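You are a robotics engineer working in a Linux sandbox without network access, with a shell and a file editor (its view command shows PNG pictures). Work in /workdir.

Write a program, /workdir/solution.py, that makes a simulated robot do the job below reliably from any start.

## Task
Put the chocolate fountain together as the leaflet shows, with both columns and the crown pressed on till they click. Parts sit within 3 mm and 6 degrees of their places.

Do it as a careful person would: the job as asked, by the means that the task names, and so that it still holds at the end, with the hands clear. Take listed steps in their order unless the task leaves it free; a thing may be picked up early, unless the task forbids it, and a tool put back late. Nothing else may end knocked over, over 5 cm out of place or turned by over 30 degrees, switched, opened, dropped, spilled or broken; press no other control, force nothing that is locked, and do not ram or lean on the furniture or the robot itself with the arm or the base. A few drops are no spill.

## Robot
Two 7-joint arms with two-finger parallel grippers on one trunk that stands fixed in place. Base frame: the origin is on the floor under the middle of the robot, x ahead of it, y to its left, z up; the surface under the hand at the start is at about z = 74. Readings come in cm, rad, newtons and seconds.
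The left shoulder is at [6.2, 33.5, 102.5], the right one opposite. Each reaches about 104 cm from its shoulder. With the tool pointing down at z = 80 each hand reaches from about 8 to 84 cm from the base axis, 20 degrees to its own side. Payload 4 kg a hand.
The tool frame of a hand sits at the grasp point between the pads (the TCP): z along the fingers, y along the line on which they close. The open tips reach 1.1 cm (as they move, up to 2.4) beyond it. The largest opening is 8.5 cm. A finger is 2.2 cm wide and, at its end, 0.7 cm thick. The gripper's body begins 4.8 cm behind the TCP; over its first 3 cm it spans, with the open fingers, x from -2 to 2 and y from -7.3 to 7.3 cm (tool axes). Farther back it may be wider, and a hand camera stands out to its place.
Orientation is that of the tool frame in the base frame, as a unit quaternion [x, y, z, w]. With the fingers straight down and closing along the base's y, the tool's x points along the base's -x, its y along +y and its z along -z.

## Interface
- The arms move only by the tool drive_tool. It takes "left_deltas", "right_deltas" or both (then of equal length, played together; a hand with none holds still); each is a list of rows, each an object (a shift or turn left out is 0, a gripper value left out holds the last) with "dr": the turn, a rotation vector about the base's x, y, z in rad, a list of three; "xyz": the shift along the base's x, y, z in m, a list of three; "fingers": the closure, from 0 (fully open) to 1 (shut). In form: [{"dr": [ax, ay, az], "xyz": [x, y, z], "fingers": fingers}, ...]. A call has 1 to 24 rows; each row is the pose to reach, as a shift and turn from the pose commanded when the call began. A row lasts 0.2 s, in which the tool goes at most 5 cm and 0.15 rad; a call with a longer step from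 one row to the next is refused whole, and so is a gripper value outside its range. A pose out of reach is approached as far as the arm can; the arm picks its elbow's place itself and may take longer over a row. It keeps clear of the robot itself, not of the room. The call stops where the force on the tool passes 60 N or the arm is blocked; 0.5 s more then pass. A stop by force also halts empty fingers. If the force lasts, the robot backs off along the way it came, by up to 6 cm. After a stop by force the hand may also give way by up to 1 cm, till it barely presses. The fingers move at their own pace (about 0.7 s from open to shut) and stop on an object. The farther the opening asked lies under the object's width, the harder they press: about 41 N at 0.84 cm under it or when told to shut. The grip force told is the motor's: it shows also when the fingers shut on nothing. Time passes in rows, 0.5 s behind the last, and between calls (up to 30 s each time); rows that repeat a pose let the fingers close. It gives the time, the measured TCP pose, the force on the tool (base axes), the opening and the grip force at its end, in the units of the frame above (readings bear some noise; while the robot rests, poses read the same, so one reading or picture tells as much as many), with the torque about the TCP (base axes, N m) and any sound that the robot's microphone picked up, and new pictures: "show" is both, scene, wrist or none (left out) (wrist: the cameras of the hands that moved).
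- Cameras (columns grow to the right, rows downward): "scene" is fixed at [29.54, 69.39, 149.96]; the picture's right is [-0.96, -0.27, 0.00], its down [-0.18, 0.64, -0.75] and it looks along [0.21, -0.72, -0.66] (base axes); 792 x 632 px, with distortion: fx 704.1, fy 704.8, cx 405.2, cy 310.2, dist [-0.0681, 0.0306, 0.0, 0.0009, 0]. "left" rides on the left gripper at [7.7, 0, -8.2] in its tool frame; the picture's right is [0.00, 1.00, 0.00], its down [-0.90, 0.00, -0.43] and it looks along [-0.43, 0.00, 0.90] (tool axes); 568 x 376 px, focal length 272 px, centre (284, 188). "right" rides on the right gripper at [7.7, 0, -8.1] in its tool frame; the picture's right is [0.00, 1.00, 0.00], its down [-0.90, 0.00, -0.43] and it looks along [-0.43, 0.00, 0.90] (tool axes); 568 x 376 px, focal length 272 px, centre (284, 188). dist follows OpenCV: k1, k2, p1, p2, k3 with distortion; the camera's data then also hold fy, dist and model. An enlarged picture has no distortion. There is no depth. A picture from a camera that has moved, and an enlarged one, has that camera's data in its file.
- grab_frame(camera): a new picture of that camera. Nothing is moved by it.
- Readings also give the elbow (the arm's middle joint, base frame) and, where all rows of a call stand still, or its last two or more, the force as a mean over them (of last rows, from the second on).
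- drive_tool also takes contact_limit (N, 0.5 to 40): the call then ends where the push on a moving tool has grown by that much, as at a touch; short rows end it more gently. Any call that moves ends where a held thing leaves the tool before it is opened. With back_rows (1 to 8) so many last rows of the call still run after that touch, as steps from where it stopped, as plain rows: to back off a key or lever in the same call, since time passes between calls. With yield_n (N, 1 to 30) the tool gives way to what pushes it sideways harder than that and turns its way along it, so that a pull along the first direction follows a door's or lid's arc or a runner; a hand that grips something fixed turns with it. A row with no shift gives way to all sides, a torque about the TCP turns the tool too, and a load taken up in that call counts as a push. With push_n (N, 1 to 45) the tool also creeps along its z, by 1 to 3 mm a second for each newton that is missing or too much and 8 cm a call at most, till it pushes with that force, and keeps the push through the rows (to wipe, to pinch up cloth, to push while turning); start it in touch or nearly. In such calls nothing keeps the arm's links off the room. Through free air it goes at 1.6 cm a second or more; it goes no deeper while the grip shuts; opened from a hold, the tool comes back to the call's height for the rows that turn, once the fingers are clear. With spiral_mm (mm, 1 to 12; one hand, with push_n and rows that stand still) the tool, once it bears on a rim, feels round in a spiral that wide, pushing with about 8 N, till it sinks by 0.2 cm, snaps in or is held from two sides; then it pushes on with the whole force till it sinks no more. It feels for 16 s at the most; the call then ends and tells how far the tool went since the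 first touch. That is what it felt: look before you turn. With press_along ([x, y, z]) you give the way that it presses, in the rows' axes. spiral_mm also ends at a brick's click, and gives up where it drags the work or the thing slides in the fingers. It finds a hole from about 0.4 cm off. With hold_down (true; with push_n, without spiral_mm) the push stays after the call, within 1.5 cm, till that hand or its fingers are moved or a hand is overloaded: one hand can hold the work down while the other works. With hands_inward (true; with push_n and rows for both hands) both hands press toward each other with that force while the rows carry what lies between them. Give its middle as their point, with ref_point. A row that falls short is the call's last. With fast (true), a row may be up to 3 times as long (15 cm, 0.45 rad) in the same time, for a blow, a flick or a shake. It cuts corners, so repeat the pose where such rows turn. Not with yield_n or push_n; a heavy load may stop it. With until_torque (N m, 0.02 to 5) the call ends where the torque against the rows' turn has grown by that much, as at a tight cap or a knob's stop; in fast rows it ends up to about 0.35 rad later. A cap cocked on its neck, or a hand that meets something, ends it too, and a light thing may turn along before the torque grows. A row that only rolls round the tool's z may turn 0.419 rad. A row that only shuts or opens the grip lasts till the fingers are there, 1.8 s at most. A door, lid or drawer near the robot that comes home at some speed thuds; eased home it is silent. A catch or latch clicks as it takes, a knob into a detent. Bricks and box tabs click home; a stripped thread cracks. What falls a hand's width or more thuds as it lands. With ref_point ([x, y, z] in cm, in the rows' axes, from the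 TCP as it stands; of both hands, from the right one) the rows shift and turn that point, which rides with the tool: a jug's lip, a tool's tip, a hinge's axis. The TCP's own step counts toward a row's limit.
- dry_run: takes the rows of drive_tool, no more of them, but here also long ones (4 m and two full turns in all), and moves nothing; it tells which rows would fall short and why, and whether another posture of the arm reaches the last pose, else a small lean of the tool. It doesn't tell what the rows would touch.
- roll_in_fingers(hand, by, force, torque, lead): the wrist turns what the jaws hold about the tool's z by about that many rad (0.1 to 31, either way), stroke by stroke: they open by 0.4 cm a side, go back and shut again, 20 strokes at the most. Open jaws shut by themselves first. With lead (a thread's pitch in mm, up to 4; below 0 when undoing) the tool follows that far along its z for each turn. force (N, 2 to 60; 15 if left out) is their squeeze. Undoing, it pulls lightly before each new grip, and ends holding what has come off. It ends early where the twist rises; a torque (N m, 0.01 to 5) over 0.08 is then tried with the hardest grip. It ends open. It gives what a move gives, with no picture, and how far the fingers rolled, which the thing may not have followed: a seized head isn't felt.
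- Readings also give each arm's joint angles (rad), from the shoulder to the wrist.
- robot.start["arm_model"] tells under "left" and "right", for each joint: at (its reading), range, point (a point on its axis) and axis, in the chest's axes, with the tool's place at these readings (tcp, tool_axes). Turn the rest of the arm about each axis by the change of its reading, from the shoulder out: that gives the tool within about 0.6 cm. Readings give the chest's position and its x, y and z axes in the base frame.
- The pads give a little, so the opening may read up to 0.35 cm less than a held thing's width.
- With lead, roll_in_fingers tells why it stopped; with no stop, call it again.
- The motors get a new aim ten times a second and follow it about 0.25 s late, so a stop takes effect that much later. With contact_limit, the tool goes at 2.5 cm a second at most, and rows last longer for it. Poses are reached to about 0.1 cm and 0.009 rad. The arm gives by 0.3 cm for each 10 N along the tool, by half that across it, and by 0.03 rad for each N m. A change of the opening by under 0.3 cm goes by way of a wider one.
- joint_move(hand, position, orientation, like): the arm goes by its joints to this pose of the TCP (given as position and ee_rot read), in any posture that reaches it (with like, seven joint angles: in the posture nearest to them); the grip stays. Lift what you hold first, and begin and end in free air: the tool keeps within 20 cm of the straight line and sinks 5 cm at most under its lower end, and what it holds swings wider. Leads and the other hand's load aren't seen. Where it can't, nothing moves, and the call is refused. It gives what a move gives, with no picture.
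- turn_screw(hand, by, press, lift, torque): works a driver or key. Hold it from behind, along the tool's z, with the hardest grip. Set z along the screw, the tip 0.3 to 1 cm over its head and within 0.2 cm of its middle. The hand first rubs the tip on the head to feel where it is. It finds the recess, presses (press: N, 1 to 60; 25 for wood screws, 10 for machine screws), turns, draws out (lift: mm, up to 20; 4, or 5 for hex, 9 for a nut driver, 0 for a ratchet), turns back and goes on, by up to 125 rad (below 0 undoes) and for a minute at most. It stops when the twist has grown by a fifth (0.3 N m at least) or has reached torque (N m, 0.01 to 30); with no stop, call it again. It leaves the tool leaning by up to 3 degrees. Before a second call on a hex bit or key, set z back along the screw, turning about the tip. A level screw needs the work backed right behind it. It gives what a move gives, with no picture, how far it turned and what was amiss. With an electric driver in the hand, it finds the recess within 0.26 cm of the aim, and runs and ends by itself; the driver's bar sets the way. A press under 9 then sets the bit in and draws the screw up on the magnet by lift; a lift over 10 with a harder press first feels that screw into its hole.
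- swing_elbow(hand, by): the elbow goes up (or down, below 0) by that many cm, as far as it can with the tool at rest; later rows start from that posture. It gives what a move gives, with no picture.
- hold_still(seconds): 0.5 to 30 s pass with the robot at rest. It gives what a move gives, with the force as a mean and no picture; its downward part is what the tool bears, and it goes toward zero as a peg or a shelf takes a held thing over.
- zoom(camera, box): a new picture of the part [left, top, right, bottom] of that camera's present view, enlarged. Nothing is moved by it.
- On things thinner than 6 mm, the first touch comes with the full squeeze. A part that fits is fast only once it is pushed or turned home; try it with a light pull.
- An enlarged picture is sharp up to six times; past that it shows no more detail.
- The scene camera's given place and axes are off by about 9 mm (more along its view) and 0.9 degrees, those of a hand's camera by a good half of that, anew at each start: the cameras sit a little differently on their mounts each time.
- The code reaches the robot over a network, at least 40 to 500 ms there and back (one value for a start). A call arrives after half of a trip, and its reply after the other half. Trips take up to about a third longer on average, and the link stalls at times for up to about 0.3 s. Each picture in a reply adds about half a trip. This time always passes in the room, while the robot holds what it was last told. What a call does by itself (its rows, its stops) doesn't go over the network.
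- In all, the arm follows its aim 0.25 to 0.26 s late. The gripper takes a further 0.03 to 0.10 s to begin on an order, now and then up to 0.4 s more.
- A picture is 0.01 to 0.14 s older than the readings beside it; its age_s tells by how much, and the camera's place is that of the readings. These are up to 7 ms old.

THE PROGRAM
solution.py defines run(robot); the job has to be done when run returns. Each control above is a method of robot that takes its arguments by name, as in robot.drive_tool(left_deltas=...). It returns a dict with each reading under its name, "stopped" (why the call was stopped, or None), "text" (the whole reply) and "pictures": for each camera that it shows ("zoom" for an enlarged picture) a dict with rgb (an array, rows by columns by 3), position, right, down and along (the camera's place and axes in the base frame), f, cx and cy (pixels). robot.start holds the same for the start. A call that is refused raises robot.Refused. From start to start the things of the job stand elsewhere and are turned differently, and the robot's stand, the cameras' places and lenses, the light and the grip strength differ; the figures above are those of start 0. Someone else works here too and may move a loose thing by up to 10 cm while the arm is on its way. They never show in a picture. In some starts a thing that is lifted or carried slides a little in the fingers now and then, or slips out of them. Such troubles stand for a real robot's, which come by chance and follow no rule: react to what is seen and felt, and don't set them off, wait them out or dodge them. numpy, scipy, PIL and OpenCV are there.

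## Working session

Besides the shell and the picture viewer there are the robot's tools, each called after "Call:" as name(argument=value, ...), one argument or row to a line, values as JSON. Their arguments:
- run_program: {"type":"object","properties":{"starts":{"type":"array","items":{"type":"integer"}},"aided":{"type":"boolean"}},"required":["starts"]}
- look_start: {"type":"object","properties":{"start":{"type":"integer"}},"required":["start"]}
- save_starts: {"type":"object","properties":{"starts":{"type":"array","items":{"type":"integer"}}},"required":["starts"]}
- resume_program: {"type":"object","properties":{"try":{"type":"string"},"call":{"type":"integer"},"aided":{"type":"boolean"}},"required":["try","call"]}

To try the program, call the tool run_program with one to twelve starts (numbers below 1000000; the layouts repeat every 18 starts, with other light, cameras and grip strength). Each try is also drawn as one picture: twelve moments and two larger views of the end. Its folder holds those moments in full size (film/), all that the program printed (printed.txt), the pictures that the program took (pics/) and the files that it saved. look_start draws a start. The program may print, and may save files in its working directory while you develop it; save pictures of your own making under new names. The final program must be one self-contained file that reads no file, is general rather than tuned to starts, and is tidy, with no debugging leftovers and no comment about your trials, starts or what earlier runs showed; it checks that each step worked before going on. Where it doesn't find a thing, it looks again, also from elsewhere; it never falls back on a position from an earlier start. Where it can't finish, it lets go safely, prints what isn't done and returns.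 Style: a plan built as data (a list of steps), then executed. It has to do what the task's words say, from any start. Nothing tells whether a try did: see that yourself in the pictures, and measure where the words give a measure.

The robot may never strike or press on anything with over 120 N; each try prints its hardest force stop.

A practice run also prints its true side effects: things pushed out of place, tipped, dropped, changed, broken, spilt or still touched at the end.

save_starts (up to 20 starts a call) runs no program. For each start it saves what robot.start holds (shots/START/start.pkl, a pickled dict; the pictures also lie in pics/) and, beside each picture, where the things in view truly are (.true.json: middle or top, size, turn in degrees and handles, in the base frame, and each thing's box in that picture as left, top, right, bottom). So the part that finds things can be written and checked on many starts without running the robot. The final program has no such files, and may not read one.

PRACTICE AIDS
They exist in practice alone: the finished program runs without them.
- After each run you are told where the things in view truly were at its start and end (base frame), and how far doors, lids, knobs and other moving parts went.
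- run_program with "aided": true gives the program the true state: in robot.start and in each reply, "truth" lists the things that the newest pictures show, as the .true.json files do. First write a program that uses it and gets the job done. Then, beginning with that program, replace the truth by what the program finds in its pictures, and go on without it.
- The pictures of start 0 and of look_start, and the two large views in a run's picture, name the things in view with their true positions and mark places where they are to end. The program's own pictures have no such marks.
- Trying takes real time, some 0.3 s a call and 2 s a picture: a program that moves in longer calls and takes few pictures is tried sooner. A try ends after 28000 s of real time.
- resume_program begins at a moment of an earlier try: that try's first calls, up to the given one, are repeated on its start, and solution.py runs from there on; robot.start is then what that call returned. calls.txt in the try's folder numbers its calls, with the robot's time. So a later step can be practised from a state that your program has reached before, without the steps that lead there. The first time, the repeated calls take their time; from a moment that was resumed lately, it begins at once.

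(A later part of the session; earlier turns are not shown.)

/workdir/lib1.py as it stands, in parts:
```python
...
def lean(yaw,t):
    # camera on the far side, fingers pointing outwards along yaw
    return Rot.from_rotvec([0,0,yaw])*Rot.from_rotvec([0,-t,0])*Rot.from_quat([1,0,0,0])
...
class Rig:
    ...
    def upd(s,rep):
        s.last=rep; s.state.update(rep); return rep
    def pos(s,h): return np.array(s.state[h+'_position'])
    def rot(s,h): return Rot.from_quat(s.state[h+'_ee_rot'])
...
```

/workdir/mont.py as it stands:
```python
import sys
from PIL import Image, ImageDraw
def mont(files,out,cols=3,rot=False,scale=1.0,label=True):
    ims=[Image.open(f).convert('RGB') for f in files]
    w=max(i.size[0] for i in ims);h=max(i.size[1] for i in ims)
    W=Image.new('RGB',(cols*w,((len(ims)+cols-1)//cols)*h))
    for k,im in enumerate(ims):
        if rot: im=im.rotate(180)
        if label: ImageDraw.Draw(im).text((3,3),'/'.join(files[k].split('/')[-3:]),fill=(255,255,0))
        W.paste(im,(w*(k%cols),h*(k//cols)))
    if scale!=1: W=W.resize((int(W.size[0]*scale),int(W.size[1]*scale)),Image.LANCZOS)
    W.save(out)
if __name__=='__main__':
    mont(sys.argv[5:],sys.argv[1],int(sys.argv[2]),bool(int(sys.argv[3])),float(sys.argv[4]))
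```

Call:
run_program(
  starts=[0],
  aided=true,
)

```text
start 0: the program ran to its end; ended at 517 s after 261 calls; force stops 0; side effects: none; picture: runs/004_start0/film.png
truly, at the start (base frame, cm): fountain base middle [65.1, -10.8, 79.1], turned -45.0 degrees; fountain basin middle [65.7, 11.1, 76.0], turned -88.0 degrees; fountain auger middle [48.7, 4.1, 82.7], turned -102.0 degrees; large fountain tier middle [69.5, -32.5, 75.6], turned 89.0 degrees; middle fountain tier middle [54.4, -36.0, 76.0], turned -100.0 degrees; small fountain tier middle [47.7, -18.4, 75.2], turned -130.0 degrees; lower fountain column middle [45.9, 20.4, 78.7], turned -171.0 degrees; upper fountain column middle [52.4, 31.8, 77.9], turned -158.0 degrees; fountain crown middle [74.5, -45.0, 75.3], turned 79.0 degrees; peg stand middle [48.7, 4.1, 75.4], turned -102.0 degrees; fountain leaflet middle [88.6, -8.0, 87.3], turned -90.0 degrees
truly, at the end (base frame, cm): fountain base middle [65.1, -10.8, 79.1], turned -45.0 degrees; fountain basin middle [65.8, 11.0, 76.0], turned -88.0 degrees; fountain auger middle [48.6, 4.1, 82.7], turned -103.0 degrees; large fountain tier middle [69.6, -32.2, 75.6], turned 89.0 degrees; middle fountain tier middle [54.4, -36.0, 76.0], turned -100.0 degrees; small fountain tier middle [47.6, -18.5, 75.2], turned -130.0 degrees; lower fountain column middle [46.0, 20.3, 78.7], turned -171.0 degrees; upper fountain column middle [54.4, 25.2, 77.9], turned -153.0 degrees; fountain crown middle [74.8, -45.1, 75.3], turned 79.0 degrees; short fir biscuit middle [63.7, 49.5, 78.7], turned -90.0 degrees; wafer roll middle [53.7, 49.5, 76.3], turned -90.0 degrees; pointed fir biscuit middle [68.7, 49.5, 79.5], turned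 -90.0 degrees; short biscuit rack middle [61.2, 49.5, 75.0], turned -90.0 degrees; peg stand middle [48.6, 4.1, 75.4], turned -102.0 degrees
 -0.01] w 4.27 41.2  
lifted 313.5 [ 68.89 -32.5   81.41] F [0.1, -0.8, -1.2] T [-0.01, 0.02, -0.01] w 4.27 40.9  
observer [ 49.1   6.9 105.4] 324.3 [ 49.31   6.97 105.38] F [0.7, 0.3, -0.7] T [-0.02, -0.02, -0.01] w 5.0 0.0  
put back 343.4 [ 68.68 -32.27  78.34] F [-0.2, 0.5, 1.7] T [-0.05, 0.04, 0.0] w 4.27 40.8 stopped in row 12 (right hand): the force on the tool changed by as much as was asked; the commanded pose now lies on the row's line, as far along as the tool got {'stopped in row 12 (right hand)': "the force on the tool changed by as much as was asked; the commanded pose now lies on the row's line, as far along as the tool got"}
smalltier down [ 47.   -18.65  77.68] 360.4 [ 47.02 -18.71  77.67] F [0.8, -0.2, -1.2] T [0.02, 0.0, 0.0] w 6.97 0.1  
closed 363.1 [ 47.03 -18.73  77.68] F [0.7, -0.1, -0.1] T [0.02, -0.04, -0.01] w 4.29 40.6  
lifted 366.1 [ 47.05 -18.45  80.53] F [0.3, 1.0, 0.1] T [0.01, -0.02, 0.0] w 4.29 40.4  
observer [ 49.8   6.6 105.6] 379.3 [ 50.01   6.69 105.72] F [0.0, -1.2, -0.2] T [-0.03, -0.01, 0.02] w 5.0 0.0  
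put back 399.1 [ 47.01 -18.72  77.7 ] F [0.3, 0.4, 1.9] T [0.11, -0.06, 0.07] w 4.29 41.3  
middletier down [ 53.66 -35.96  78.58] 416.2 [ 53.72 -35.9   78.54] F [0.5, 0.1, 0.1] T [-0.03, -0.04, -0.02] w 7.08 0.0  
closed 418.9 [ 53.74 -35.91  78.58] F [-0.2, 0.7, -0.1] T [0.04, 0.01, -0.03] w 4.28 40.6  
lifted 421.9 [ 53.68 -35.88  81.58] F [0.2, -0.2, -0.1] T [0.03, 0.01, 0.02] w 4.28 40.7  
observer [ 49.4   6.8 105.5] 434.4 [ 49.28   7.09 105.5 ] F [0.5, 0.2, 0.3] T [-0.02, -0.05, 0.0] w 5.0 0.1  
put back 453.8 [ 53.81 -35.97  78.61] F [-1.3, 0.3, 0.6] T [0.01, -0.03, 0.0] w 4.22 40.4 stopped in row 12 (right hand): the force on the tool changed by as much as was asked; the commanded pose now lies on the row's line, as far along as the tool got {'stopped in row 12 (right hand)': "the force on the tool changed by as much as was asked; the commanded pose now lies on the row's line, as far along as the tool got"}
crown down [ 73.96 -44.91  77.3 ] 471.7 [ 73.82 -44.76  76.96] F [-0.2, -0.9, 0.4] T [-0.01, -0.01, -0.01] w 8.03 0.0  
closed 474.4 [ 73.83 -44.77  77.05] F [0.6, -0.1, -0.4] T [0.01, -0.01, -0.02] w 5.57 40.9  
lifted 477.4 [ 73.92 -45.05  80.35] F [0.8, 0.4, 0.3] T [0.0, 0.0, -0.02] w 5.57 40.5  
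observer [ 49.4   5.4 105.5] 489.6 [ 49.47   5.26 105.43] F [1.0, -0.5, 0.1] T [-0.04, -0.03, 0.02] w 5.0 0.0  
put back 510.0 [ 74.06 -45.04  77.05] F [0.2, -0.3, 1.6] T [-0.02, -0.05, 0.0] w 5.57 40.2
```

```bash
cd /workdir; R=runs/004_start0; sed -e 's/the force on the tool changed.*/TOUCH/' $R/printed.txt | head -112 | cut -c1-170; python3 mont.py v/a.png 3 0 1 $R/{auger,lowercolumn,uppercolumn,basin,largetier,smalltier,middletier,crown}_under.png $R/auger_underw.png; python3 mont.py v/b.png 3 0 1 $R/{auger,lowercolumn,basin,largetier,smalltier,middletier,crown}_held.png $R/{left,right}_survey.png
```

```text
left joints allow a turn about the tool's z of: [0.0, -6.283] [-0.209, 0.209, -0.351, 1.532, 0.072, 1.412, 2.995]
left joints allow a turn about the tool's z of: [2.967, -4.014] [1.063, 0.497, 1.557, 1.564, -0.497, 1.569, 0.487]
  err 0 [0.02 0.   0.  ] [ 0.001   0.0071 -0.0101]
  err 1 [-0.05  0.01  0.04] [ 0.0044 -0.003  -0.0007]
  err 2 [-0.05  0.01  0.04] [-0.0049 -0.0074  0.009 ]
  err 3 [0.04 0.01 0.03] [ 0.0006  0.0052 -0.0019]
  err 4 [0.05 0.02 0.04] [ 0.0006  0.0052 -0.0019]
[1.515, 0.387, 1.847, 2.042, -0.796, 0.737, 0.721]
right joints allow a turn about the tool's z of: [6.109, -1.047] [-0.819, 0.634, -1.585, 1.517, 0.634, 1.62, 2.409]
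right joints allow a turn about the tool's z of: [4.014, -3.142] [0.665, 0.216, 0.745, 1.552, -0.145, 1.428, 0.089]
  err 0 [-0.09 -0.01 -0.16] [ 0.0025  0.0096 -0.0013]
  err 1 [ 0.07 -0.08  0.08] [ 0.0019 -0.003   0.0006]
  err 2 [ 0.07 -0.07  0.06] [ 0.0019 -0.003   0.0006]
  err 3 [-0.09  0.02 -0.03] [ 0.0032 -0.003   0.0031]
  err 4 [-0.04  0.15 -0.03] [-0.0088  0.0014  0.0015]
[0.78, -0.003, 0.674, 2.035, 0.136, 0.518, -0.199]
  err 0 [-0.01 -0.03  0.37] [ 0.004  0.    -0.002]
  err 1 [ 0.03 -0.04 -0.09] [ 0.004 -0.002 -0.002]
  err 2 [ 0.03  0.08 -0.1 ] [-0.008  0.006 -0.002]
touch 0 0 35.9 [ 58.   -24.07  75.13] F [-0.4, 0.2, 0.0] T [0.01, -0.01, -0.01] w 8.51 0.3 stopped in row 17 (right hand): TOUCH
time: 35.9
left_position: [52.0, 30.04, 104.96]
left_ee_rot: [0.956, -0.001, 0.293, 0.0]
left_ft_force: [-1.2, 0.1, -0.1]
left_ft_torque: [0.0, -0.02, -0.01]
left_grip_width: 8.52
left_gripper_force: 0.2
left_joint angles: [1.517, 0.386, 1.847, 2.046, -0.796, 0.735, 0.721]
left_elbow: [8.2, 16.85, 141.43]
right_position: [58.0, -24.07, 75.13]
right_ee_rot: [1.0, -0.001, -0.003, 0.003]
right_ft_force: [-0.4, 0.2, 0.0]
right_ft_torque: [0.01, -0.01, -0.01]
right_grip_width: 8.51
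right_gripper_force: 0.3
right_joint angles: [0.403, 0.894, 0.393, 1.56, -0.428, 0.78, 0.164]
right_elbow: [36.39, -20.37, 128.67]
right joints allow a turn about the tool's z of: [3.665, -4.014]
chest position: [0.0, -0.02, 102.48]
chest axes: [[1.0, 0.0, 0.0], [0.0, 1.0, 0.0], [0.0, 0.0, 1.0]]
stopped in row 17 (right hand): TOUCH
  err 0 [ 0.03 -0.02  0.07] [0.002 0.    0.004]
  err 1 [ 0.02  0.04 -0.05] [-0.004 -0.002 -0.004]
  err 2 [ 0.06 -0.04  0.07] [0.002 0.    0.004]
touch 0.25 0 46.9 [ 57.99 -24.    75.78] F [0.0, 1.8, 0.2] T [-0.02, 0.0, 0.0] w 6.41 0.1 stopped in row 16 (right hand): TOUCH
  err 0 [0.01 0.06 0.08] [0.002 0.    0.004]
  err 1 [ 0.02  0.07 -0.04] [ 0.002  0.    -0.006]
  err 2 [ 0.02 -0.02 -0.03] [ 0.002  0.    -0.006]
touch 0.5 0 57.3 [ 57.97 -24.08  76.22] F [-0.6, 0.0, 0.3] T [0.0, 0.03, -0.01] w 4.24 0.0 stopped in row 13 (right hand): TOUCH
  err 0 [0.03 0.04 0.01] [0.    0.004 0.   ]
  err 1 [0.03 0.04 0.02] [0.    0.004 0.   ]
  err 2 [ 0.07  0.01 -0.05] [-0.008 -0.006  0.   ]
touch 0.75 0 67.5 [ 58.1  -24.2   76.42] F [-0.1, 0.2, 0.7] T [0.04, 0.01, -0.01] w 2.14 0.1 stopped in row 12 (right hand): TOUCH
  err 0 [-0.03 -0.02 -0.06] [ 0.002 -0.006  0.   ]
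  err 1 [ 0.04 -0.01  0.01] [0.    0.004 0.   ]
  err 2 [ 0.04 -0.01  0.  ] [0.    0.004 0.   ]
touch 1 0 77.9 [ 57.96 -23.92  76.4 ] F [0.2, -0.1, 0.7] T [-0.01, -0.04, 0.01] w 0.0 30.7 stopped in row 13 (right hand): TOUCH
  err 0 [ 0.08  0.04 -0.02] [-0.0007  0.0014 -0.0044]
  err 1 [-0.02  0.    0.  ] [-0.0012  0.0014  0.0038]
  err 2 [-0.04  0.   -0.01] [ 0.0012 -0.0049 -0.0038]
touch 0.5 0.6 89.1 [ 58.04 -23.99  76.46] F [0.5, 0.1, 0.5] T [-0.02, 0.01, 0.0] w 4.23 0.1 stopped in row 12 (right hand): TOUCH
auger down [47.98  4.6  90.28] 102.3 [47.94  4.55 90.34] F [-0.6, 0.2, 0.9] T [0.03, 0.01, 0.0] w 3.01 0.1  
closed 104.5 [47.92  4.55 90.42] F [0.3, -0.1, 0.0] T [0.01, 0.04, 0.0] w 0.91 40.8  
lifted 107.3 [48.06  4.5  93.27] F [-0.4, 0.0, -0.7] T [0.0, -0.03, 0.03] w 0.91 40.8  
observer [ 49.8 -16.8 102. ] 117.4 [ 49.93 -17.   102.13] F [-0.6, 0.4, -0.6] T [0.03, 0.02, 0.01] w 4.23 0.1  {'the right upper arm leant on something, up to 25 N': ''}
put back 134.6 [48.04  4.67 90.46] F [-0.7, -0.4, 0.4] T [-0.01, 0.04, -0.02] w 0.91 40.5 stopped in row 11 (left hand): TOUCH
lowercolumn down [45.3  20.6  82.93] 153.2 [45.34 20.56 82.92] F [-0.8, -0.5, 0.1] T [-0.03, -0.04, -0.02] w 6.03 0.1  
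closed 156.2 [45.34 20.55 82.93] F [-0.3, -0.8, -0.3] T [-0.01, -0.03, 0.02] w 3.5 40.4  
lifted 159.2 [45.28 20.64 86.  ] F [0.2, 0.2, -1.0] T [0.01, 0.01, 0.0] w 3.5 40.4  
observer [ 49.3 -11.3 103.9] 172.9 [ 49.33 -11.27 103.96] F [0.1, -0.5, 1.1] T [-0.04, 0.01, -0.03] w 4.23 0.0  
put back 191.1 [45.37 20.5  82.89] F [0.5, 0.0, -0.2] T [0.02, -0.08, -0.05] w 3.5 40.4 stopped in row 12 (left hand): TOUCH
uppercolumn down [51.76 31.82 81.33] 207.0 [51.73 31.71 81.34] F [0.1, 0.0, 0.5] T [0.0, -0.01, -0.04] w 6.06 0.1  
closed 209.4 [51.74 31.73 81.36] F [-0.2, 0.1, 0.3] T [-0.01, -0.01, 0.05] w 0.0 32.1  
lifted 212.2 [51.65 31.84 84.39] F [0.2, -0.7, -0.9] T [0.02, 0.02, -0.01] w 0.0 32.7  
observer [ 49.4  -9.6 104.4] 223.5 [ 49.33  -9.46 104.37] F [0.1, 0.5, 0.0] T [-0.06, -0.01, -0.02] w 4.23 0.1  
put back 241.3 [51.73 31.84 80.87] F [0.1, -0.7, -0.7] T [-0.01, 0.02, 0.03] w 0.0 33.0  
basin down [64.9  11.4  77.05] 257.5 [64.79 11.49 77.18] F [0.1, 0.6, 0.7] T [0.0, 0.02, -0.03] w 5.05 0.0  
closed 259.7 [64.78 11.51 77.24] F [-0.2, -0.1, 0.7] T [-0.1, -0.02, -0.01] w 2.68 41.1  
lifted 262.5 [64.95 11.48 79.98] F [-0.8, -0.7, -1.2] T [0.0, 0.01, -0.02] w 2.68 40.9  
observer [ 49.6  -5.9 106.3] 273.0 [ 49.53  -6.01 106.13] F [-0.6, 0.1, -0.3] T [0.0, 0.01, 0.01] w 4.23 0.1  
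put back 290.9 [64.77 11.44 77.23] F [-0.5, -0.6, 0.0] T [0.04, -0.05, 0.02] w 2.68 40.7 stopped in row 12 (left hand): TOUCH
largetier down [ 68.76 -32.51  78.38] 307.8 [ 68.53 -32.52  78.27] F [0.6, -0.3, 1.1] T [0.01, 0.02, -0.01] w 7.04 0.0  
closed 310.5 [ 68.54 -32.51  78.35] F [0.0, -0.8, -0.1] T [0.02, -0.01, -0.01] w 4.27 41.2  
lifted 313.5 [ 68.89 -32.5   81.41] F [0.1, -0.8, -1.2] T [-0.01, 0.02, -0.01] w 4.27 40.9  
observer [ 49.1   6.9 105.4] 324.3 [ 49.31   6.97 105.38] F [0.7, 0.3, -0.7] T [-0.02, -0.02, -0.01] w 5.0 0.0  
put back 343.4 [ 68.68 -32.27  78.34] F [-0.2, 0.5, 1.7] T [-0.05, 0.04, 0.0] w 4.27 40.8 stopped in row 12 (right hand): TOUCH
smalltier down [ 47.   -18.65  77.68] 360.4 [ 47.02 -18.71  77.67] F [0.8, -0.2, -1.2] T [0.02, 0.0, 0.0] w 6.97 0.1  
closed 363.1 [ 47.03 -18.73  77.68] F [0.7, -0.1, -0.1] T [0.02, -0.04, -0.01] w 4.29 40.6  
lifted 366.1 [ 47.05 -18.45  80.53] F [0.3, 1.0, 0.1] T [0.01, -0.02, 0.0] w 4.29 40.4  
observer [ 49.8   6.6 105.6] 379.3 [ 50.01   6.69 105.72] F [0.0, -1.2, -0.2] T [-0.03, -0.01, 0.02] w 5.0 0.0  
put back 399.1 [ 47.01 -18.72  77.7 ] F [0.3, 0.4, 1.9] T [0.11, -0.06, 0.07] w 4.29 41.3  
middletier down [ 53.66 -35.96  78.58] 416.2 [ 53.72 -35.9   78.54] F [0.5, 0.1, 0.1] T [-0.03, -0.04, -0.02] w 7.08 0.0  
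closed 418.9 [ 53.74 -35.91  78.58] F [-0.2, 0.7, -0.1] T [0.04, 0.01, -0.03] w 4.28 40.6  
lifted 421.9 [ 53.68 -35.88  81.58] F [0.2, -0.2, -0.1] T [0.03, 0.01, 0.02] w 4.28 40.7  
observer [ 49.4   6.8 105.5] 434.4 [ 49.28   7.09 105.5 ] F [0.5, 0.2, 0.3] T [-0.02, -0.05, 0.0] w 5.0 0.1  
put back 453.8 [ 53.81 -35.97  78.61] F [-1.3, 0.3, 0.6] T [0.01, -0.03, 0.0] w 4.22 40.4 stopped in row 12 (right hand): TOUCH
crown down [ 73.96 -44.91  77.3 ] 471.7 [ 73.82 -44.76  76.96] F [-0.2, -0.9, 0.4] T [-0.01, -0.01, -0.01] w 8.03 0.0  
closed 474.4 [ 73.83 -44.77  77.05] F [0.6, -0.1, -0.4] T [0.01, -0.01, -0.02] w 5.57 40.9  
lifted 477.4 [ 73.92 -45.05  80.35] F [0.8, 0.4, 0.3] T [0.0, 0.0, -0.02] w 5.57 40.5  
observer [ 49.4   5.4 105.5] 489.6 [ 49.47   5.26 105.43] F [1.0, -0.5, 0.1] T [-0.04, -0.03, 0.02] w 5.0 0.0  
put back 510.0 [ 74.06 -45.04  77.05] F [0.2, -0.3, 1.6] T [-0.02, -0.05, 0.0] w 5.57 40.2  
```

View /workdir/v/a.png

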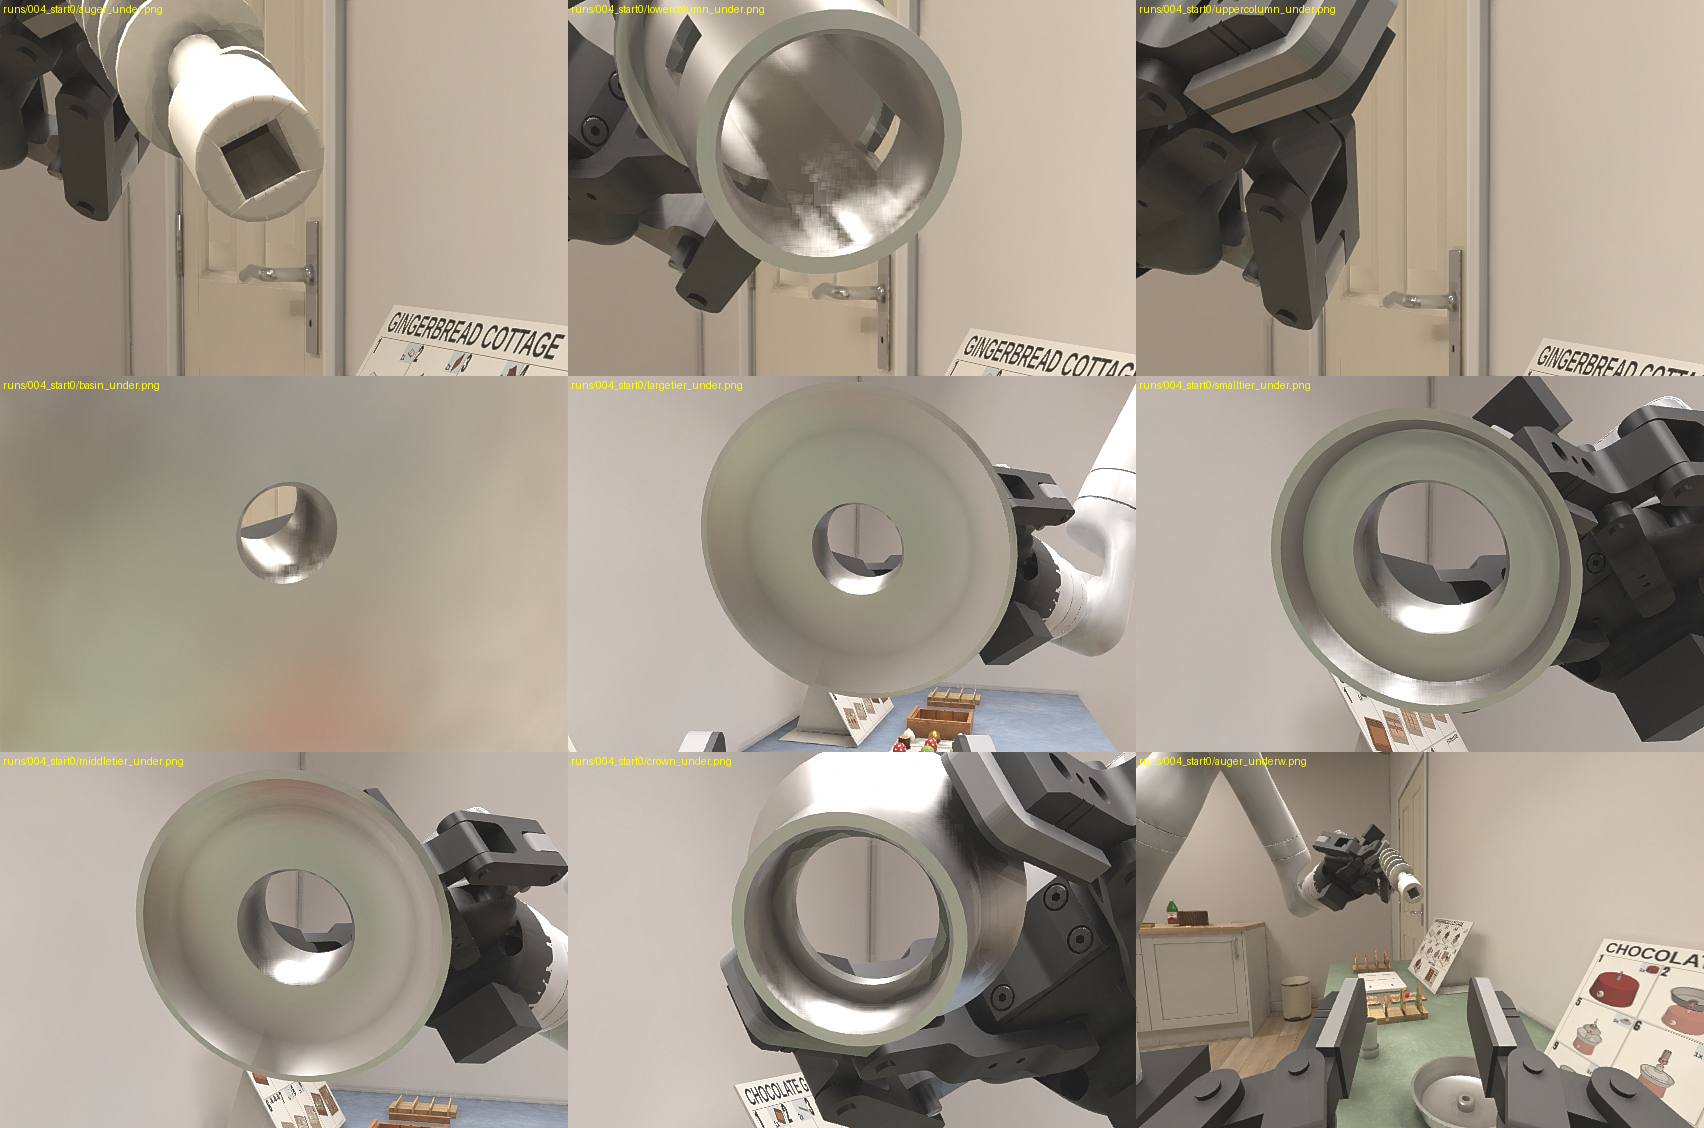

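View /workdir/v/b.png

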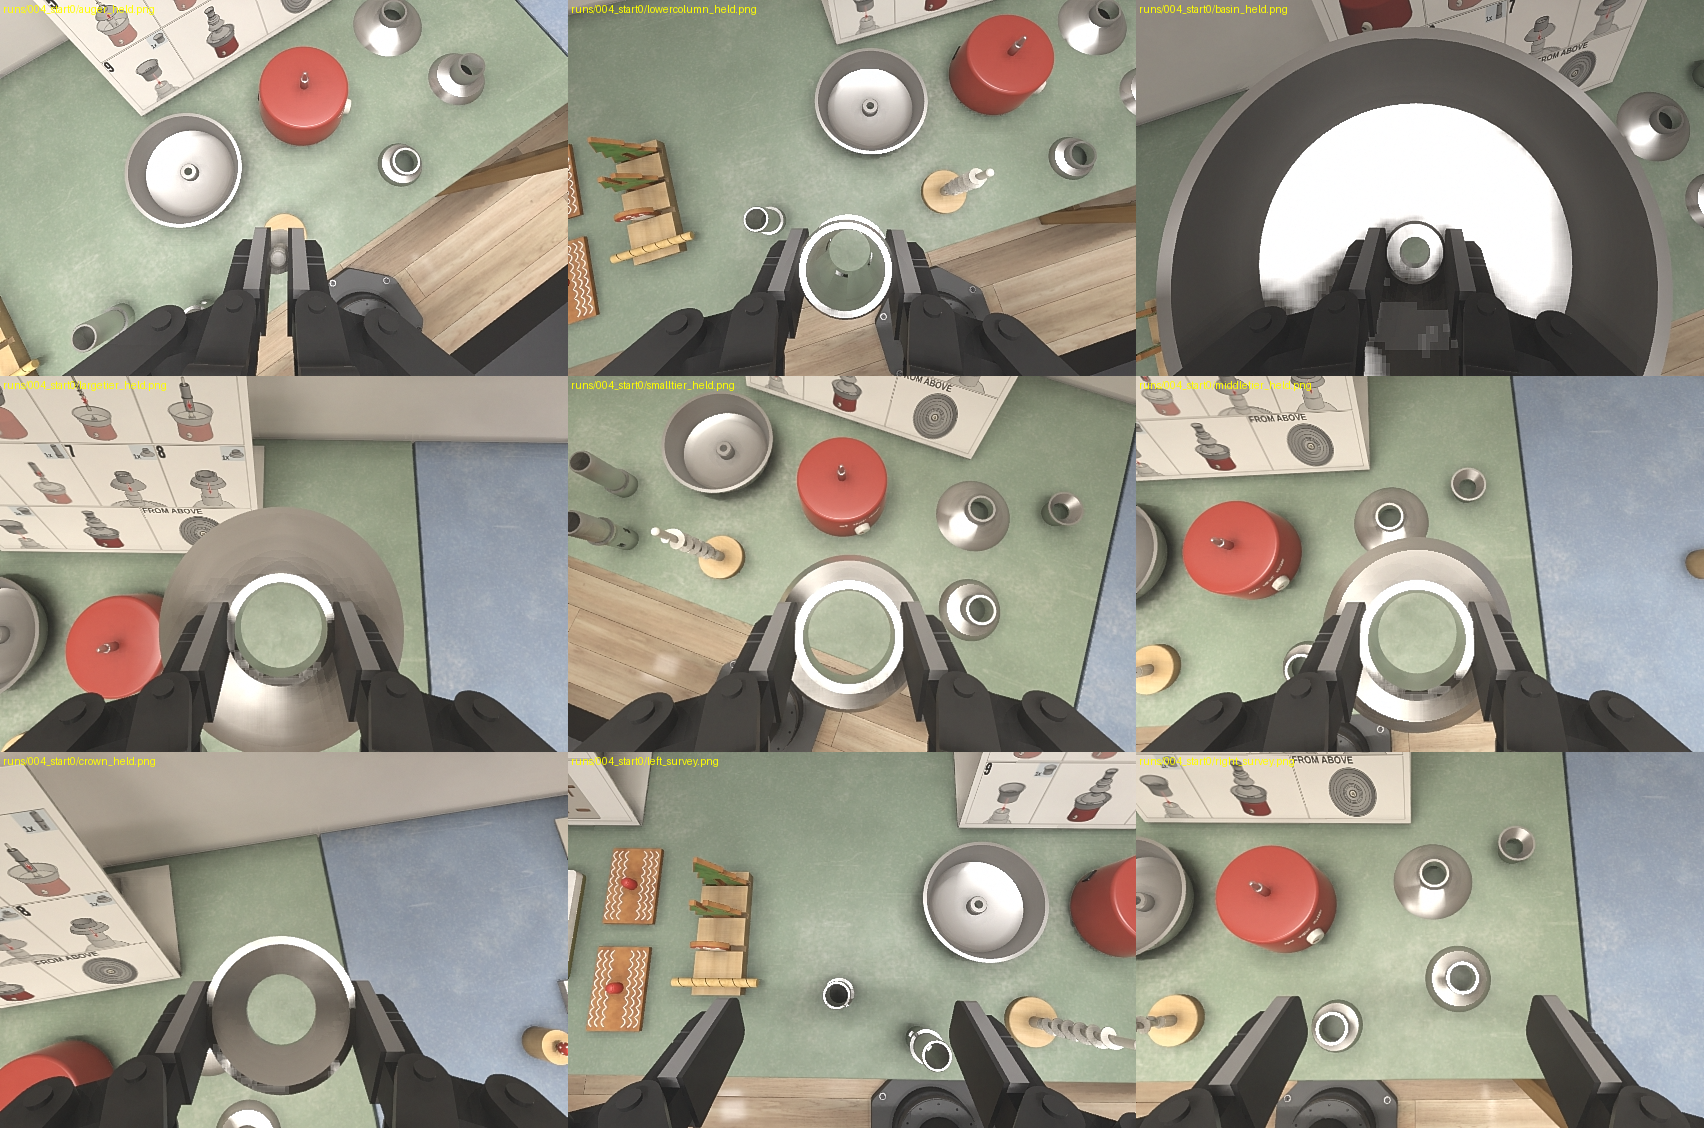

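```bash
cd /workdir; cat lib1.py > solution.py; cat >> solution.py <<'EOF'
def run(robot):
    g=Rig(robot)
    t=0.6
    for h,y in (('left',33),('right',-33)):
        p=np.array([58,y,108.]);R=lean(0,t)
        rep=g.upd(robot.joint_move(hand=h,position=list(p),orientation=list(R.as_quat()),like=[0,0.2,0,1.6,0,0.8,0]))
        print(rep['time'],rep[h+'_joint angles'],rep[h+'_elbow'],(g.pos(h)-p).round(2),(g.rot(h)*R.inv()).as_rotvec().round(4))
    print(rep['text'])
    h='right'
    def go(d,r=(0,0,0),n=1,**kw):
        nonlocal p,R
        d=np.array(d,float);r=np.array(r,float)
        q=g.pos(h)
        rows=[{'xyz':list(d*(i+1)/n/100),'dr':list(r*(i+1)/n)} for i in range(n)]
        rep=g.upd(robot.drive_tool(right_deltas=rows,**kw)); p=p+d; R=Rot.from_rotvec(r)*R
        print(rep['time'],d,r,'moved',(g.pos(h)-q).round(2),'err',(g.pos(h)-p).round(2),((g.rot(h)*R.inv()).as_rotvec()*1000).round(0))
    go([0,0,0]);go([0,0,0])
    for i in range(8): go([0.04,0,0])
    for i in range(5): go([-0.08,0,0])
    for i in range(4): go([0,0.2,0])
    for i in range(4): go([0,0,-0.5])
    for i in range(3): go([0,0,-2],n=4)
    for i in range(3): go([0,0,2],n=4)
    for i in range(3): go([0,0,-2],n=8,contact_limit=4)
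    for i in range(6): go([0,0,0],[0,0.003,0])
    for i in range(3): go([0,0,0],[0,0,0.1])
    go([0,20,0],n=5); go([0,0,0]); go([0,0,0],n=5); go([0,0,1]); go([0,0,-1])
    go([0,-20,0],n=5); go([0,0,0]); go([0,0,0],n=5); go([0,0,1]); go([0,0,-1])
    r=robot.dry_run(right_deltas=[{'xyz':[0.2,0,0]},{'xyz':[0.5,0,0]}]); print(r)
    r=robot.dry_run(right_deltas=[{'xyz':[0.1,0,0]}]); print(r)
    r=robot.hold_still(seconds=1); print(r['text'])
    r=robot.grab_frame(camera='right'); print({k:v for k,v in r.items() if k!='pictures'})
    r=robot.zoom(camera='right',box=[100.5,100.25,200.5,200.25]); print({k:(v if k!='rgb' else v.shape) for k,v in r['pictures']['zoom'].items()})
    r=robot.zoom(camera='right',box=[100,100,200,200]); print({k:(v if k!='rgb' else v.shape) for k,v in r['pictures']['zoom'].items()})
    r=robot.zoom(camera='right',box=[0,0,568,376]); print({k:(v if k!='rgb' else v.shape) for k,v in r['pictures']['zoom'].items()})
EOF
python3 - <<'EOF'
import pickle,numpy as np
from scipy.spatial.transform import Rotation as Rot
for s in range(0,18):
    d=pickle.load(open(f'/workdir/shots/{s}/start.pkl','rb'))
    o=[]
    for h in('left','right'):
        p=d['pictures'][h];R=Rot.from_quat(d[h+'_ee_rot'])
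        o+= [R.inv().apply(p['position']-d[h+'_position']).round(2),R.inv().apply(p['along']).round(3),p['f'],p['cx'],p['cy'],p['rgb'].shape[:2],p.get('dist')]
    print(s,*o)
EOF
```

```text
0 [ 7.69  0.02 -8.12] [-0.43  -0.     0.903] 271.6 284.0 188.0 (376, 568) None [ 7.73  0.   -8.18] [-0.43  -0.     0.903] 271.6 284.0 188.0 (376, 568) None
1 [ 7.71  0.   -8.11] [-0.43   0.     0.903] 271.6 284.0 188.0 (376, 568) None [ 7.72 -0.02 -8.24] [-0.429  0.     0.903] 271.6 284.0 188.0 (376, 568) None
2 [ 7.66 -0.   -8.13] [-0.43  -0.001  0.903] 271.6 284.0 188.0 (376, 568) None [ 7.64 -0.06 -8.2 ] [-0.43  -0.     0.902] 271.6 284.0 188.0 (376, 568) None
3 [ 7.68  0.01 -8.13] [-0.431 -0.001  0.902] 271.6 284.0 188.0 (376, 568) None [ 7.65 -0.02 -8.21] [-0.432  0.     0.902] 271.6 284.0 188.0 (376, 568) None
4 [ 7.7   0.03 -8.12] [-0.431  0.     0.903] 271.6 284.0 188.0 (376, 568) None [ 7.67  0.01 -8.19] [-0.431  0.001  0.902] 271.6 284.0 188.0 (376, 568) None
5 [ 7.69  0.01 -8.12] [-0.429 -0.001  0.903] 271.6 284.0 188.0 (376, 568) None [ 7.72  0.02 -8.16] [-0.43  -0.     0.903] 271.6 284.0 188.0 (376, 568) None
6 [ 7.69  0.03 -8.1 ] [-0.429  0.001  0.903] 271.6 284.0 188.0 (376, 568) None [ 7.72 -0.01 -8.19] [-0.43   0.002  0.903] 271.6 284.0 188.0 (376, 568) None
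7 [ 7.71  0.01 -8.1 ] [-0.43  -0.001  0.903] 271.6 284.0 188.0 (376, 568) None [ 7.7   0.02 -8.19] [-0.429 -0.     0.903] 271.6 284.0 188.0 (376, 568) None
8 [ 7.72 -0.02 -8.13] [-0.43   0.001  0.903] 271.6 284.0 188.0 (376, 568) None [ 7.73  0.01 -8.23] [-0.43   0.001  0.903] 271.6 284.0 188.0 (376, 568) None
9 [ 7.68 -0.03 -8.09] [-0.431 -0.     0.902] 271.6 284.0 188.0 (376, 568) None [ 7.64 -0.02 -8.2 ] [-0.431 -0.     0.902] 271.6 284.0 188.0 (376, 568) None
10 [ 7.71 -0.01 -8.12] [-0.431 -0.001  0.902] 271.6 284.0 188.0 (376, 568) None [ 7.75 -0.02 -8.2 ] [-0.432 -0.001  0.902] 271.6 284.0 188.0 (376, 568) None
11 [ 7.7   0.01 -8.11] [-0.43  -0.001  0.903] 271.6 284.0 188.0 (376, 568) None [ 7.68 -0.   -8.18] [-0.429 -0.001  0.903] 271.6 284.0 188.0 (376, 568) None
12 [ 7.7   0.   -8.13] [-0.431  0.002  0.902] 271.6 284.0 188.0 (376, 568) None [ 7.72 -0.02 -8.23] [-0.43   0.002  0.903] 271.6 284.0 188.0 (376, 568) None
13 [ 7.67 -0.02 -8.13] [-0.431  0.001  0.902] 271.6 284.0 188.0 (376, 568) None [ 7.67  0.06 -8.22] [-0.43   0.001  0.903] 271.6 284.0 188.0 (376, 568) None
14 [ 7.66 -0.01 -8.11] [-0.43   0.     0.903] 271.6 284.0 188.0 (376, 568) None [ 7.65 -0.01 -8.2 ] [-0.429  0.001  0.903] 271.6 284.0 188.0 (376, 568) None
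15 [ 7.69 -0.02 -8.11] [-0.429 -0.001  0.903] 271.6 284.0 188.0 (376, 568) None [ 7.68 -0.02 -8.2 ] [-0.429 -0.     0.903] 271.6 284.0 188.0 (376, 568) None
16 [ 7.71  0.02 -8.11] [-0.431 -0.     0.902] 271.6 284.0 188.0 (376, 568) None [ 7.64  0.02 -8.23] [-0.43  -0.001  0.903] 271.6 284.0 188.0 (376, 568) None
17 [ 7.7  -0.03 -8.11] [-0.43   0.001  0.903] 271.6 284.0 188.0 (376, 568) None [ 7.66 -0.01 -8.23] [-0.43   0.002  0.903] 271.6 284.0 188.0 (376, 568) None
```

Call:
run_program(
  starts=[1],
  aided=true,
)

```text
start 1: the program ran to its end; ended at 80 s after 60 calls; force stops 0; side effects: none; picture: runs/005_start1/film.png
truly, at the start (base frame, cm): fountain base middle [66.9, -2.2, 79.1], turned 163.0 degrees; fountain basin middle [66.8, 20.0, 76.0], turned -98.0 degrees; fountain auger middle [49.1, 8.8, 82.7], turned -76.0 degrees; large fountain tier middle [68.7, -25.3, 75.6], turned -110.0 degrees; middle fountain tier middle [50.2, -29.6, 76.0], turned 154.0 degrees; small fountain tier middle [48.5, -16.1, 75.2], turned 60.0 degrees; lower fountain column middle [47.1, 20.9, 78.7], turned 3.0 degrees; upper fountain column middle [57.7, 33.8, 77.9], turned 1.0 degrees; fountain crown middle [69.4, -40.9, 75.3], turned 97.0 degrees; peg stand middle [49.1, 8.8, 75.4], turned -76.0 degrees
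truly, at the end (base frame, cm): fountain base middle [66.9, -2.2, 79.1], turned 163.0 degrees; fountain basin middle [66.8, 20.0, 76.0], turned -98.0 degrees; fountain auger middle [49.1, 8.8, 82.7], turned -76.0 degrees; large fountain tier middle [68.7, -25.3, 75.6], turned -110.0 degrees; middle fountain tier middle [50.2, -29.6, 76.0], turned 154.0 degrees; small fountain tier middle [48.5, -16.1, 75.2], turned 60.0 degrees; lower fountain column middle [47.1, 20.9, 78.7], turned 3.0 degrees; upper fountain column middle [57.7, 33.8, 77.9], turned 1.0 degrees; fountain crown middle [69.4, -40.9, 75.3], turned 97.0 degrees; toadstool biscuit middle [58.7, 54.5, 77.9], turned -90.0 degrees; short fir biscuit middle [63.7, 54.5, 78.7], turned -90.0 degrees; pointed fir biscuit middle [68.7, 54.5, 79.5], turned -90.0 degrees; wafer roll middle [53.7, 54.5, 76.3], turned -90.0 degrees; short biscuit rack middle [61.2, 54.5, 75.0], turned -90.0 degrees; peg stand middle [49.1, 8.8, 75.4], turned -76.0 degrees
 0, 'foot_top_z': [75.4, 90.0]}, {'name': 'large fountain tier', 'centre': [68.7, -25.3, 75.6], 'size': [12.4, 12.4, 3.2], 'yaw': -110.0, 'tilt': 0, 'foot_top_z': [74.0, 77.2]}, {'name': 'middle fountain tier', 'centre': [50.2, -29.6, 76.0], 'size': [9.8, 9.8, 4.0], 'yaw': 154.0, 'tilt': 0, 'foot_top_z': [74.0, 78.0]}, {'name': 'small fountain tier', 'centre': [48.5, -16.1, 75.2], 'size': [7.4, 7.4, 2.5], 'yaw': 60.0, 'tilt': 0, 'foot_top_z': [74.0, 76.5]}, {'name': 'lower fountain column', 'centre': [47.1, 20.9, 78.7], 'size': [4.3, 4.3, 9.5], 'yaw': 3.0, 'tilt': 0, 'foot_top_z': [74.0, 83.5]}, {'name': 'upper fountain column', 'centre': [57.7, 33.8, 77.9], 'size': [4.3, 4.3, 7.9], 'yaw': 1.0, 'tilt': 0, 'foot_top_z': [74.0, 81.9]}, {'name': 'fountain crown', 'centre':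 [69.4, -40.9, 75.3], 'size': [5.6, 5.6, 2.6], 'yaw': 97.0, 'tilt': 0, 'foot_top_z': [74.0, 76.6]}, {'name': 'toadstool biscuit', 'centre': [58.7, 54.5, 77.9], 'size': [5.2, 0.7, 5.8], 'yaw': -90.0, 'tilt': 0, 'foot_top_z': [75.0, 80.8]}, {'name': 'short fir biscuit', 'centre': [63.7, 54.5, 78.7], 'size': [6.8, 0.7, 7.4], 'yaw': -90.0, 'tilt': 0, 'foot_top_z': [75.0, 82.4]}, {'name': 'pointed fir biscuit', 'centre': [68.7, 54.5, 79.5], 'size': [6.8, 0.7, 9.0], 'yaw': -90.0, 'tilt': 0, 'foot_top_z': [75.0, 84.0]}, {'name': 'wafer roll', 'centre': [53.7, 54.5, 76.3], 'size': [12.0, 1.2, 1.2], 'yaw': -90.0, 'tilt': 0, 'foot_top_z': [75.7, 77.0]}, {'name': 'short biscuit rack', 'centre': [61.2, 54.5, 75.0], 'size': [7.0, 18.6, 2.0], 'yaw': -90.0, 'tilt': 0, 'foot_top_z': [74.0, 76.0]}, {'name': 'peg stand', 'centre': [49.1, 8.8, 75.4], 'size': [7.0, 7.0, 2.8], 'yaw': -76.0, 'tilt': 0, 'foot_top_z': [74.0, 76.8]}]}
{'position': array([ 59.68, -31.43, 111.19]), 'right': array([ 2.957e-01, -9.553e-01, -5.000e-04]), 'down': array([-0.9466, -0.293 , -0.1343]), 'along': array([ 0.1281,  0.0402, -0.9909]), 'f': 1021.2, 'cx': 786.0, 'cy': 330.1, 'age_s': 0.047, 'rgb': (376, 568, 3)}
{'position': array([ 59.68, -31.43, 111.2 ]), 'right': array([ 2.957e-01, -9.553e-01, -4.000e-04]), 'down': array([-0.9466, -0.293 , -0.1343]), 'along': array([ 0.1281,  0.0402, -0.9909]), 'f': 1021.2, 'cx': 787.8, 'cy': 330.9, 'age_s': 0.05, 'rgb': (376, 568, 3)}
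{'position': array([ 59.68, -31.43, 111.2 ]), 'right': array([ 2.957e-01, -9.553e-01, -4.000e-04]), 'down': array([-0.9466, -0.293 , -0.1343]), 'along': array([ 0.1281,  0.0402, -0.9909]), 'f': 271.6, 'cx': 284.0, 'cy': 188.0, 'age_s': 0.029, 'rgb': (376, 568, 3)}
```

```bash
cd /workdir; head -70 runs/005_start1/printed.txt | grep -v '^left_\|^right_\|^chest' | cut -c1-200
```

```text
8.0 [-0.152, 0.124, -0.168, 1.794, 0.044, 0.625, -0.03] [10.81, 34.53, 144.38] [ 0.01 -0.03  0.05] [ 0.0037  0.0014 -0.0051]
16.8 [-0.15, 0.126, -0.169, 1.792, 0.051, 0.628, -0.042] [10.89, -34.29, 144.45] [-0.04  0.02  0.01] [-0.0044  0.0033  0.0007]
time: 16.8
17.7 [0. 0. 0.] [0. 0. 0.] moved [ 0.    0.   -0.02] err [-0.04  0.02 -0.01] [-4.  3.  1.]
18.6 [0. 0. 0.] [0. 0. 0.] moved [0. 0. 0.] err [-0.04  0.02 -0.01] [-4.  3.  1.]
19.6 [0.04 0.   0.  ] [0. 0. 0.] moved [0. 0. 0.] err [-0.08  0.02 -0.01] [-4.  3.  1.]
20.6 [0.04 0.   0.  ] [0. 0. 0.] moved [ 0.12  0.05 -0.02] err [ 0.    0.07 -0.03] [-4.  3.  1.]
21.5 [0.04 0.   0.  ] [0. 0. 0.] moved [0. 0. 0.] err [-0.04  0.07 -0.03] [-4.  3.  1.]
22.5 [0.04 0.   0.  ] [0. 0. 0.] moved [ 0.13 -0.06  0.01] err [ 0.05  0.01 -0.02] [-4.  3.  1.]
23.4 [0.04 0.   0.  ] [0. 0. 0.] moved [0.   0.01 0.  ] err [ 0.01  0.02 -0.02] [-4.  3.  1.]
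24.4 [0.04 0.   0.  ] [0. 0. 0.] moved [0.09 0.04 0.  ] err [ 0.06  0.06 -0.02] [-4.  3.  1.]
25.4 [0.04 0.   0.  ] [0. 0. 0.] moved [ 0.    0.   -0.01] err [ 0.02  0.06 -0.03] [-4.  3.  1.]
26.3 [0.04 0.   0.  ] [0. 0. 0.] moved [ 0.01 -0.02  0.01] err [-0.01  0.04 -0.02] [-5.  3.  3.]
27.2 [-0.08  0.    0.  ] [0. 0. 0.] moved [-0.08 -0.02  0.  ] err [-0.01  0.02 -0.02] [-4.  3.  1.]
28.2 [-0.08  0.    0.  ] [0. 0. 0.] moved [ 0.   -0.01  0.01] err [ 0.07  0.01 -0.01] [-4.  3.  1.]
29.1 [-0.08  0.    0.  ] [0. 0. 0.] moved [-0.1  -0.07 -0.01] err [ 0.05 -0.06 -0.02] [-4.  3.  1.]
30.1 [-0.08  0.    0.  ] [0. 0. 0.] moved [-0.17  0.06  0.  ] err [-0.04  0.   -0.02] [-4.  3.  1.]
31.1 [-0.08  0.    0.  ] [0. 0. 0.] moved [ 0.    0.01 -0.01] err [ 0.04  0.01 -0.03] [-4.  3.  1.]
32.0 [0.  0.2 0. ] [0. 0. 0.] moved [-0.09  0.23  0.09] err [-0.05  0.04  0.06] [-4.  3.  1.]
33.0 [0.  0.2 0. ] [0. 0. 0.] moved [0.02 0.22 0.  ] err [-0.03  0.06  0.06] [-4.  3.  1.]
33.9 [0.  0.2 0. ] [0. 0. 0.] moved [ 0.03  0.15 -0.08] err [ 0.    0.01 -0.02] [-4.  3.  1.]
34.9 [0.  0.2 0. ] [0. 0. 0.] moved [0.   0.27 0.08] err [0.   0.08 0.06] [-5.  3.  3.]
35.8 [ 0.   0.  -0.5] [0. 0. 0.] moved [-0.02  0.01 -0.49] err [-0.02  0.09  0.07] [-4.  3.  1.]
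36.8 [ 0.   0.  -0.5] [0. 0. 0.] moved [ 0.   -0.02 -0.51] err [-0.02  0.07  0.06] [-4.  3.  1.]
37.8 [ 0.   0.  -0.5] [0. 0. 0.] moved [-0.07 -0.03 -0.51] err [-0.09  0.04  0.05] [-4.  3.  1.]
38.7 [ 0.   0.  -0.5] [0. 0. 0.] moved [ 0.09  0.01 -0.53] err [0.   0.05 0.02] [-4.  3.  1.]
40.2 [ 0.  0. -2.] [0. 0. 0.] moved [-0.09 -0.06 -2.  ] err [-0.09 -0.01  0.02] [-4.  3.  1.]
41.8 [ 0.  0. -2.] [0. 0. 0.] moved [ 0.12  0.03 -2.11] err [ 0.03  0.02 -0.09] [-4.  3.  1.]
43.3 [ 0.  0. -2.] [0. 0. 0.] moved [-0.05  0.01 -2.01] err [-0.02  0.03 -0.1 ] [ 0. -3.  0.]
44.9 [0. 0. 2.] [0. 0. 0.] moved [ 0.01 -0.06  2.13] err [-0.01 -0.03  0.03] [ 0. -3.  0.]
46.4 [0. 0. 2.] [0. 0. 0.] moved [ 0.05 -0.03  2.05] err [ 0.04 -0.06  0.08] [ 0. -3.  0.]
48.0 [0. 0. 2.] [0. 0. 0.] moved [-0.06  0.08  1.88] err [-0.02  0.02 -0.04] [ 0. -3.  0.]
50.3 [ 0.  0. -2.] [0. 0. 0.] moved [-0.01  0.09 -1.98] err [-0.03  0.11 -0.02] [ 0. -3.  0.]
52.6 [ 0.  0. -2.] [0. 0. 0.] moved [ 0.05 -0.11 -1.92] err [ 0.02 -0.    0.06] [ 0. -3.  0.]
55.0 [ 0.  0. -2.] [0. 0. 0.] moved [-0.06 -0.04 -2.03] err [-0.04 -0.04  0.03] [ 0. -3.  0.]
56.0 [0. 0. 0.] [0.    0.003 0.   ] moved [0.02 0.03 0.07] err [-0.02 -0.01  0.1 ] [ 0. -6.  0.]
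56.9 [0. 0. 0.] [0.    0.003 0.   ] moved [0.02 0.   0.  ] err [ 0.   -0.01  0.1 ] [-4. -1.  1.]
57.9 [0. 0. 0.] [0.    0.003 0.   ] moved [-0.02  0.    0.  ] err [-0.02 -0.01  0.1 ] [-4. -4.  1.]
58.8 [0. 0. 0.] [0.    0.003 0.   ] moved [-0.01 -0.02 -0.08] err [-0.03 -0.03  0.02] [0. 4. 0.]
59.8 [0. 0. 0.] [0.    0.003 0.   ] moved [ 0.04 -0.02 -0.01] err [ 0.01 -0.05  0.01] [ 0. -2.  0.]
60.7 [0. 0. 0.] [0.    0.003 0.   ] moved [-0.05  0.1   0.  ] err [-0.04  0.05  0.01] [ 0. -5.  0.]
61.8 [0. 0. 0.] [0.  0.  0.1] moved [ 0.   -0.02  0.06] err [-0.04  0.03  0.07] [1. 3. 1.]
62.7 [0. 0. 0.] [0.  0.  0.1] moved [-0.03  0.03 -0.05] err [-0.07  0.06  0.02] [-3.  3. -2.]
63.6 [0. 0. 0.] [0.  0.  0.1] moved [ 0.04 -0.1  -0.06] err [-0.03 -0.04 -0.04] [-4.  1.  1.]
65.4 [ 0. 20.  0.] [0. 0. 0.] moved [-1.00e-02  2.02e+01  4.00e-02] err [-0.04  0.16  0.  ] [-2.  4. -3.]
66.3 [0. 0. 0.] [0. 0. 0.] moved [-0.03  0.    0.02] err [-0.07  0.16  0.02] [ 0.  1. -0.]
68.1 [0. 0. 0.] [0. 0. 0.] moved [ 0.    0.   -0.01] err [-0.07  0.16  0.01] [ 0.  1. -0.]
69.0 [0. 0. 1.] [0. 0. 0.] moved [-0.03 -0.08  1.03] err [-0.1   0.08  0.04] [ 0.  1. -0.]
70.0 [ 0.  0. -1.] [0. 0. 0.] moved [-0.05 -0.03 -0.97] err [-0.15  0.05  0.07] [ 0.  1. -0.]
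71.7 [  0. -20.   0.] [0. 0. 0.] moved [  0.05 -19.8   -0.09] err [-0.1   0.25 -0.02] [2. 2. 0.]
72.7 [0. 0. 0.] [0. 0. 0.] moved [0.02 0.03 0.04] err [-0.08  0.28  0.02] [ 0.  1. -0.]
74.4 [0. 0. 0.] [0. 0. 0.] moved [ 0.    0.   -0.01] err [-0.08  0.28  0.01] [ 0.  1. -0.]
```

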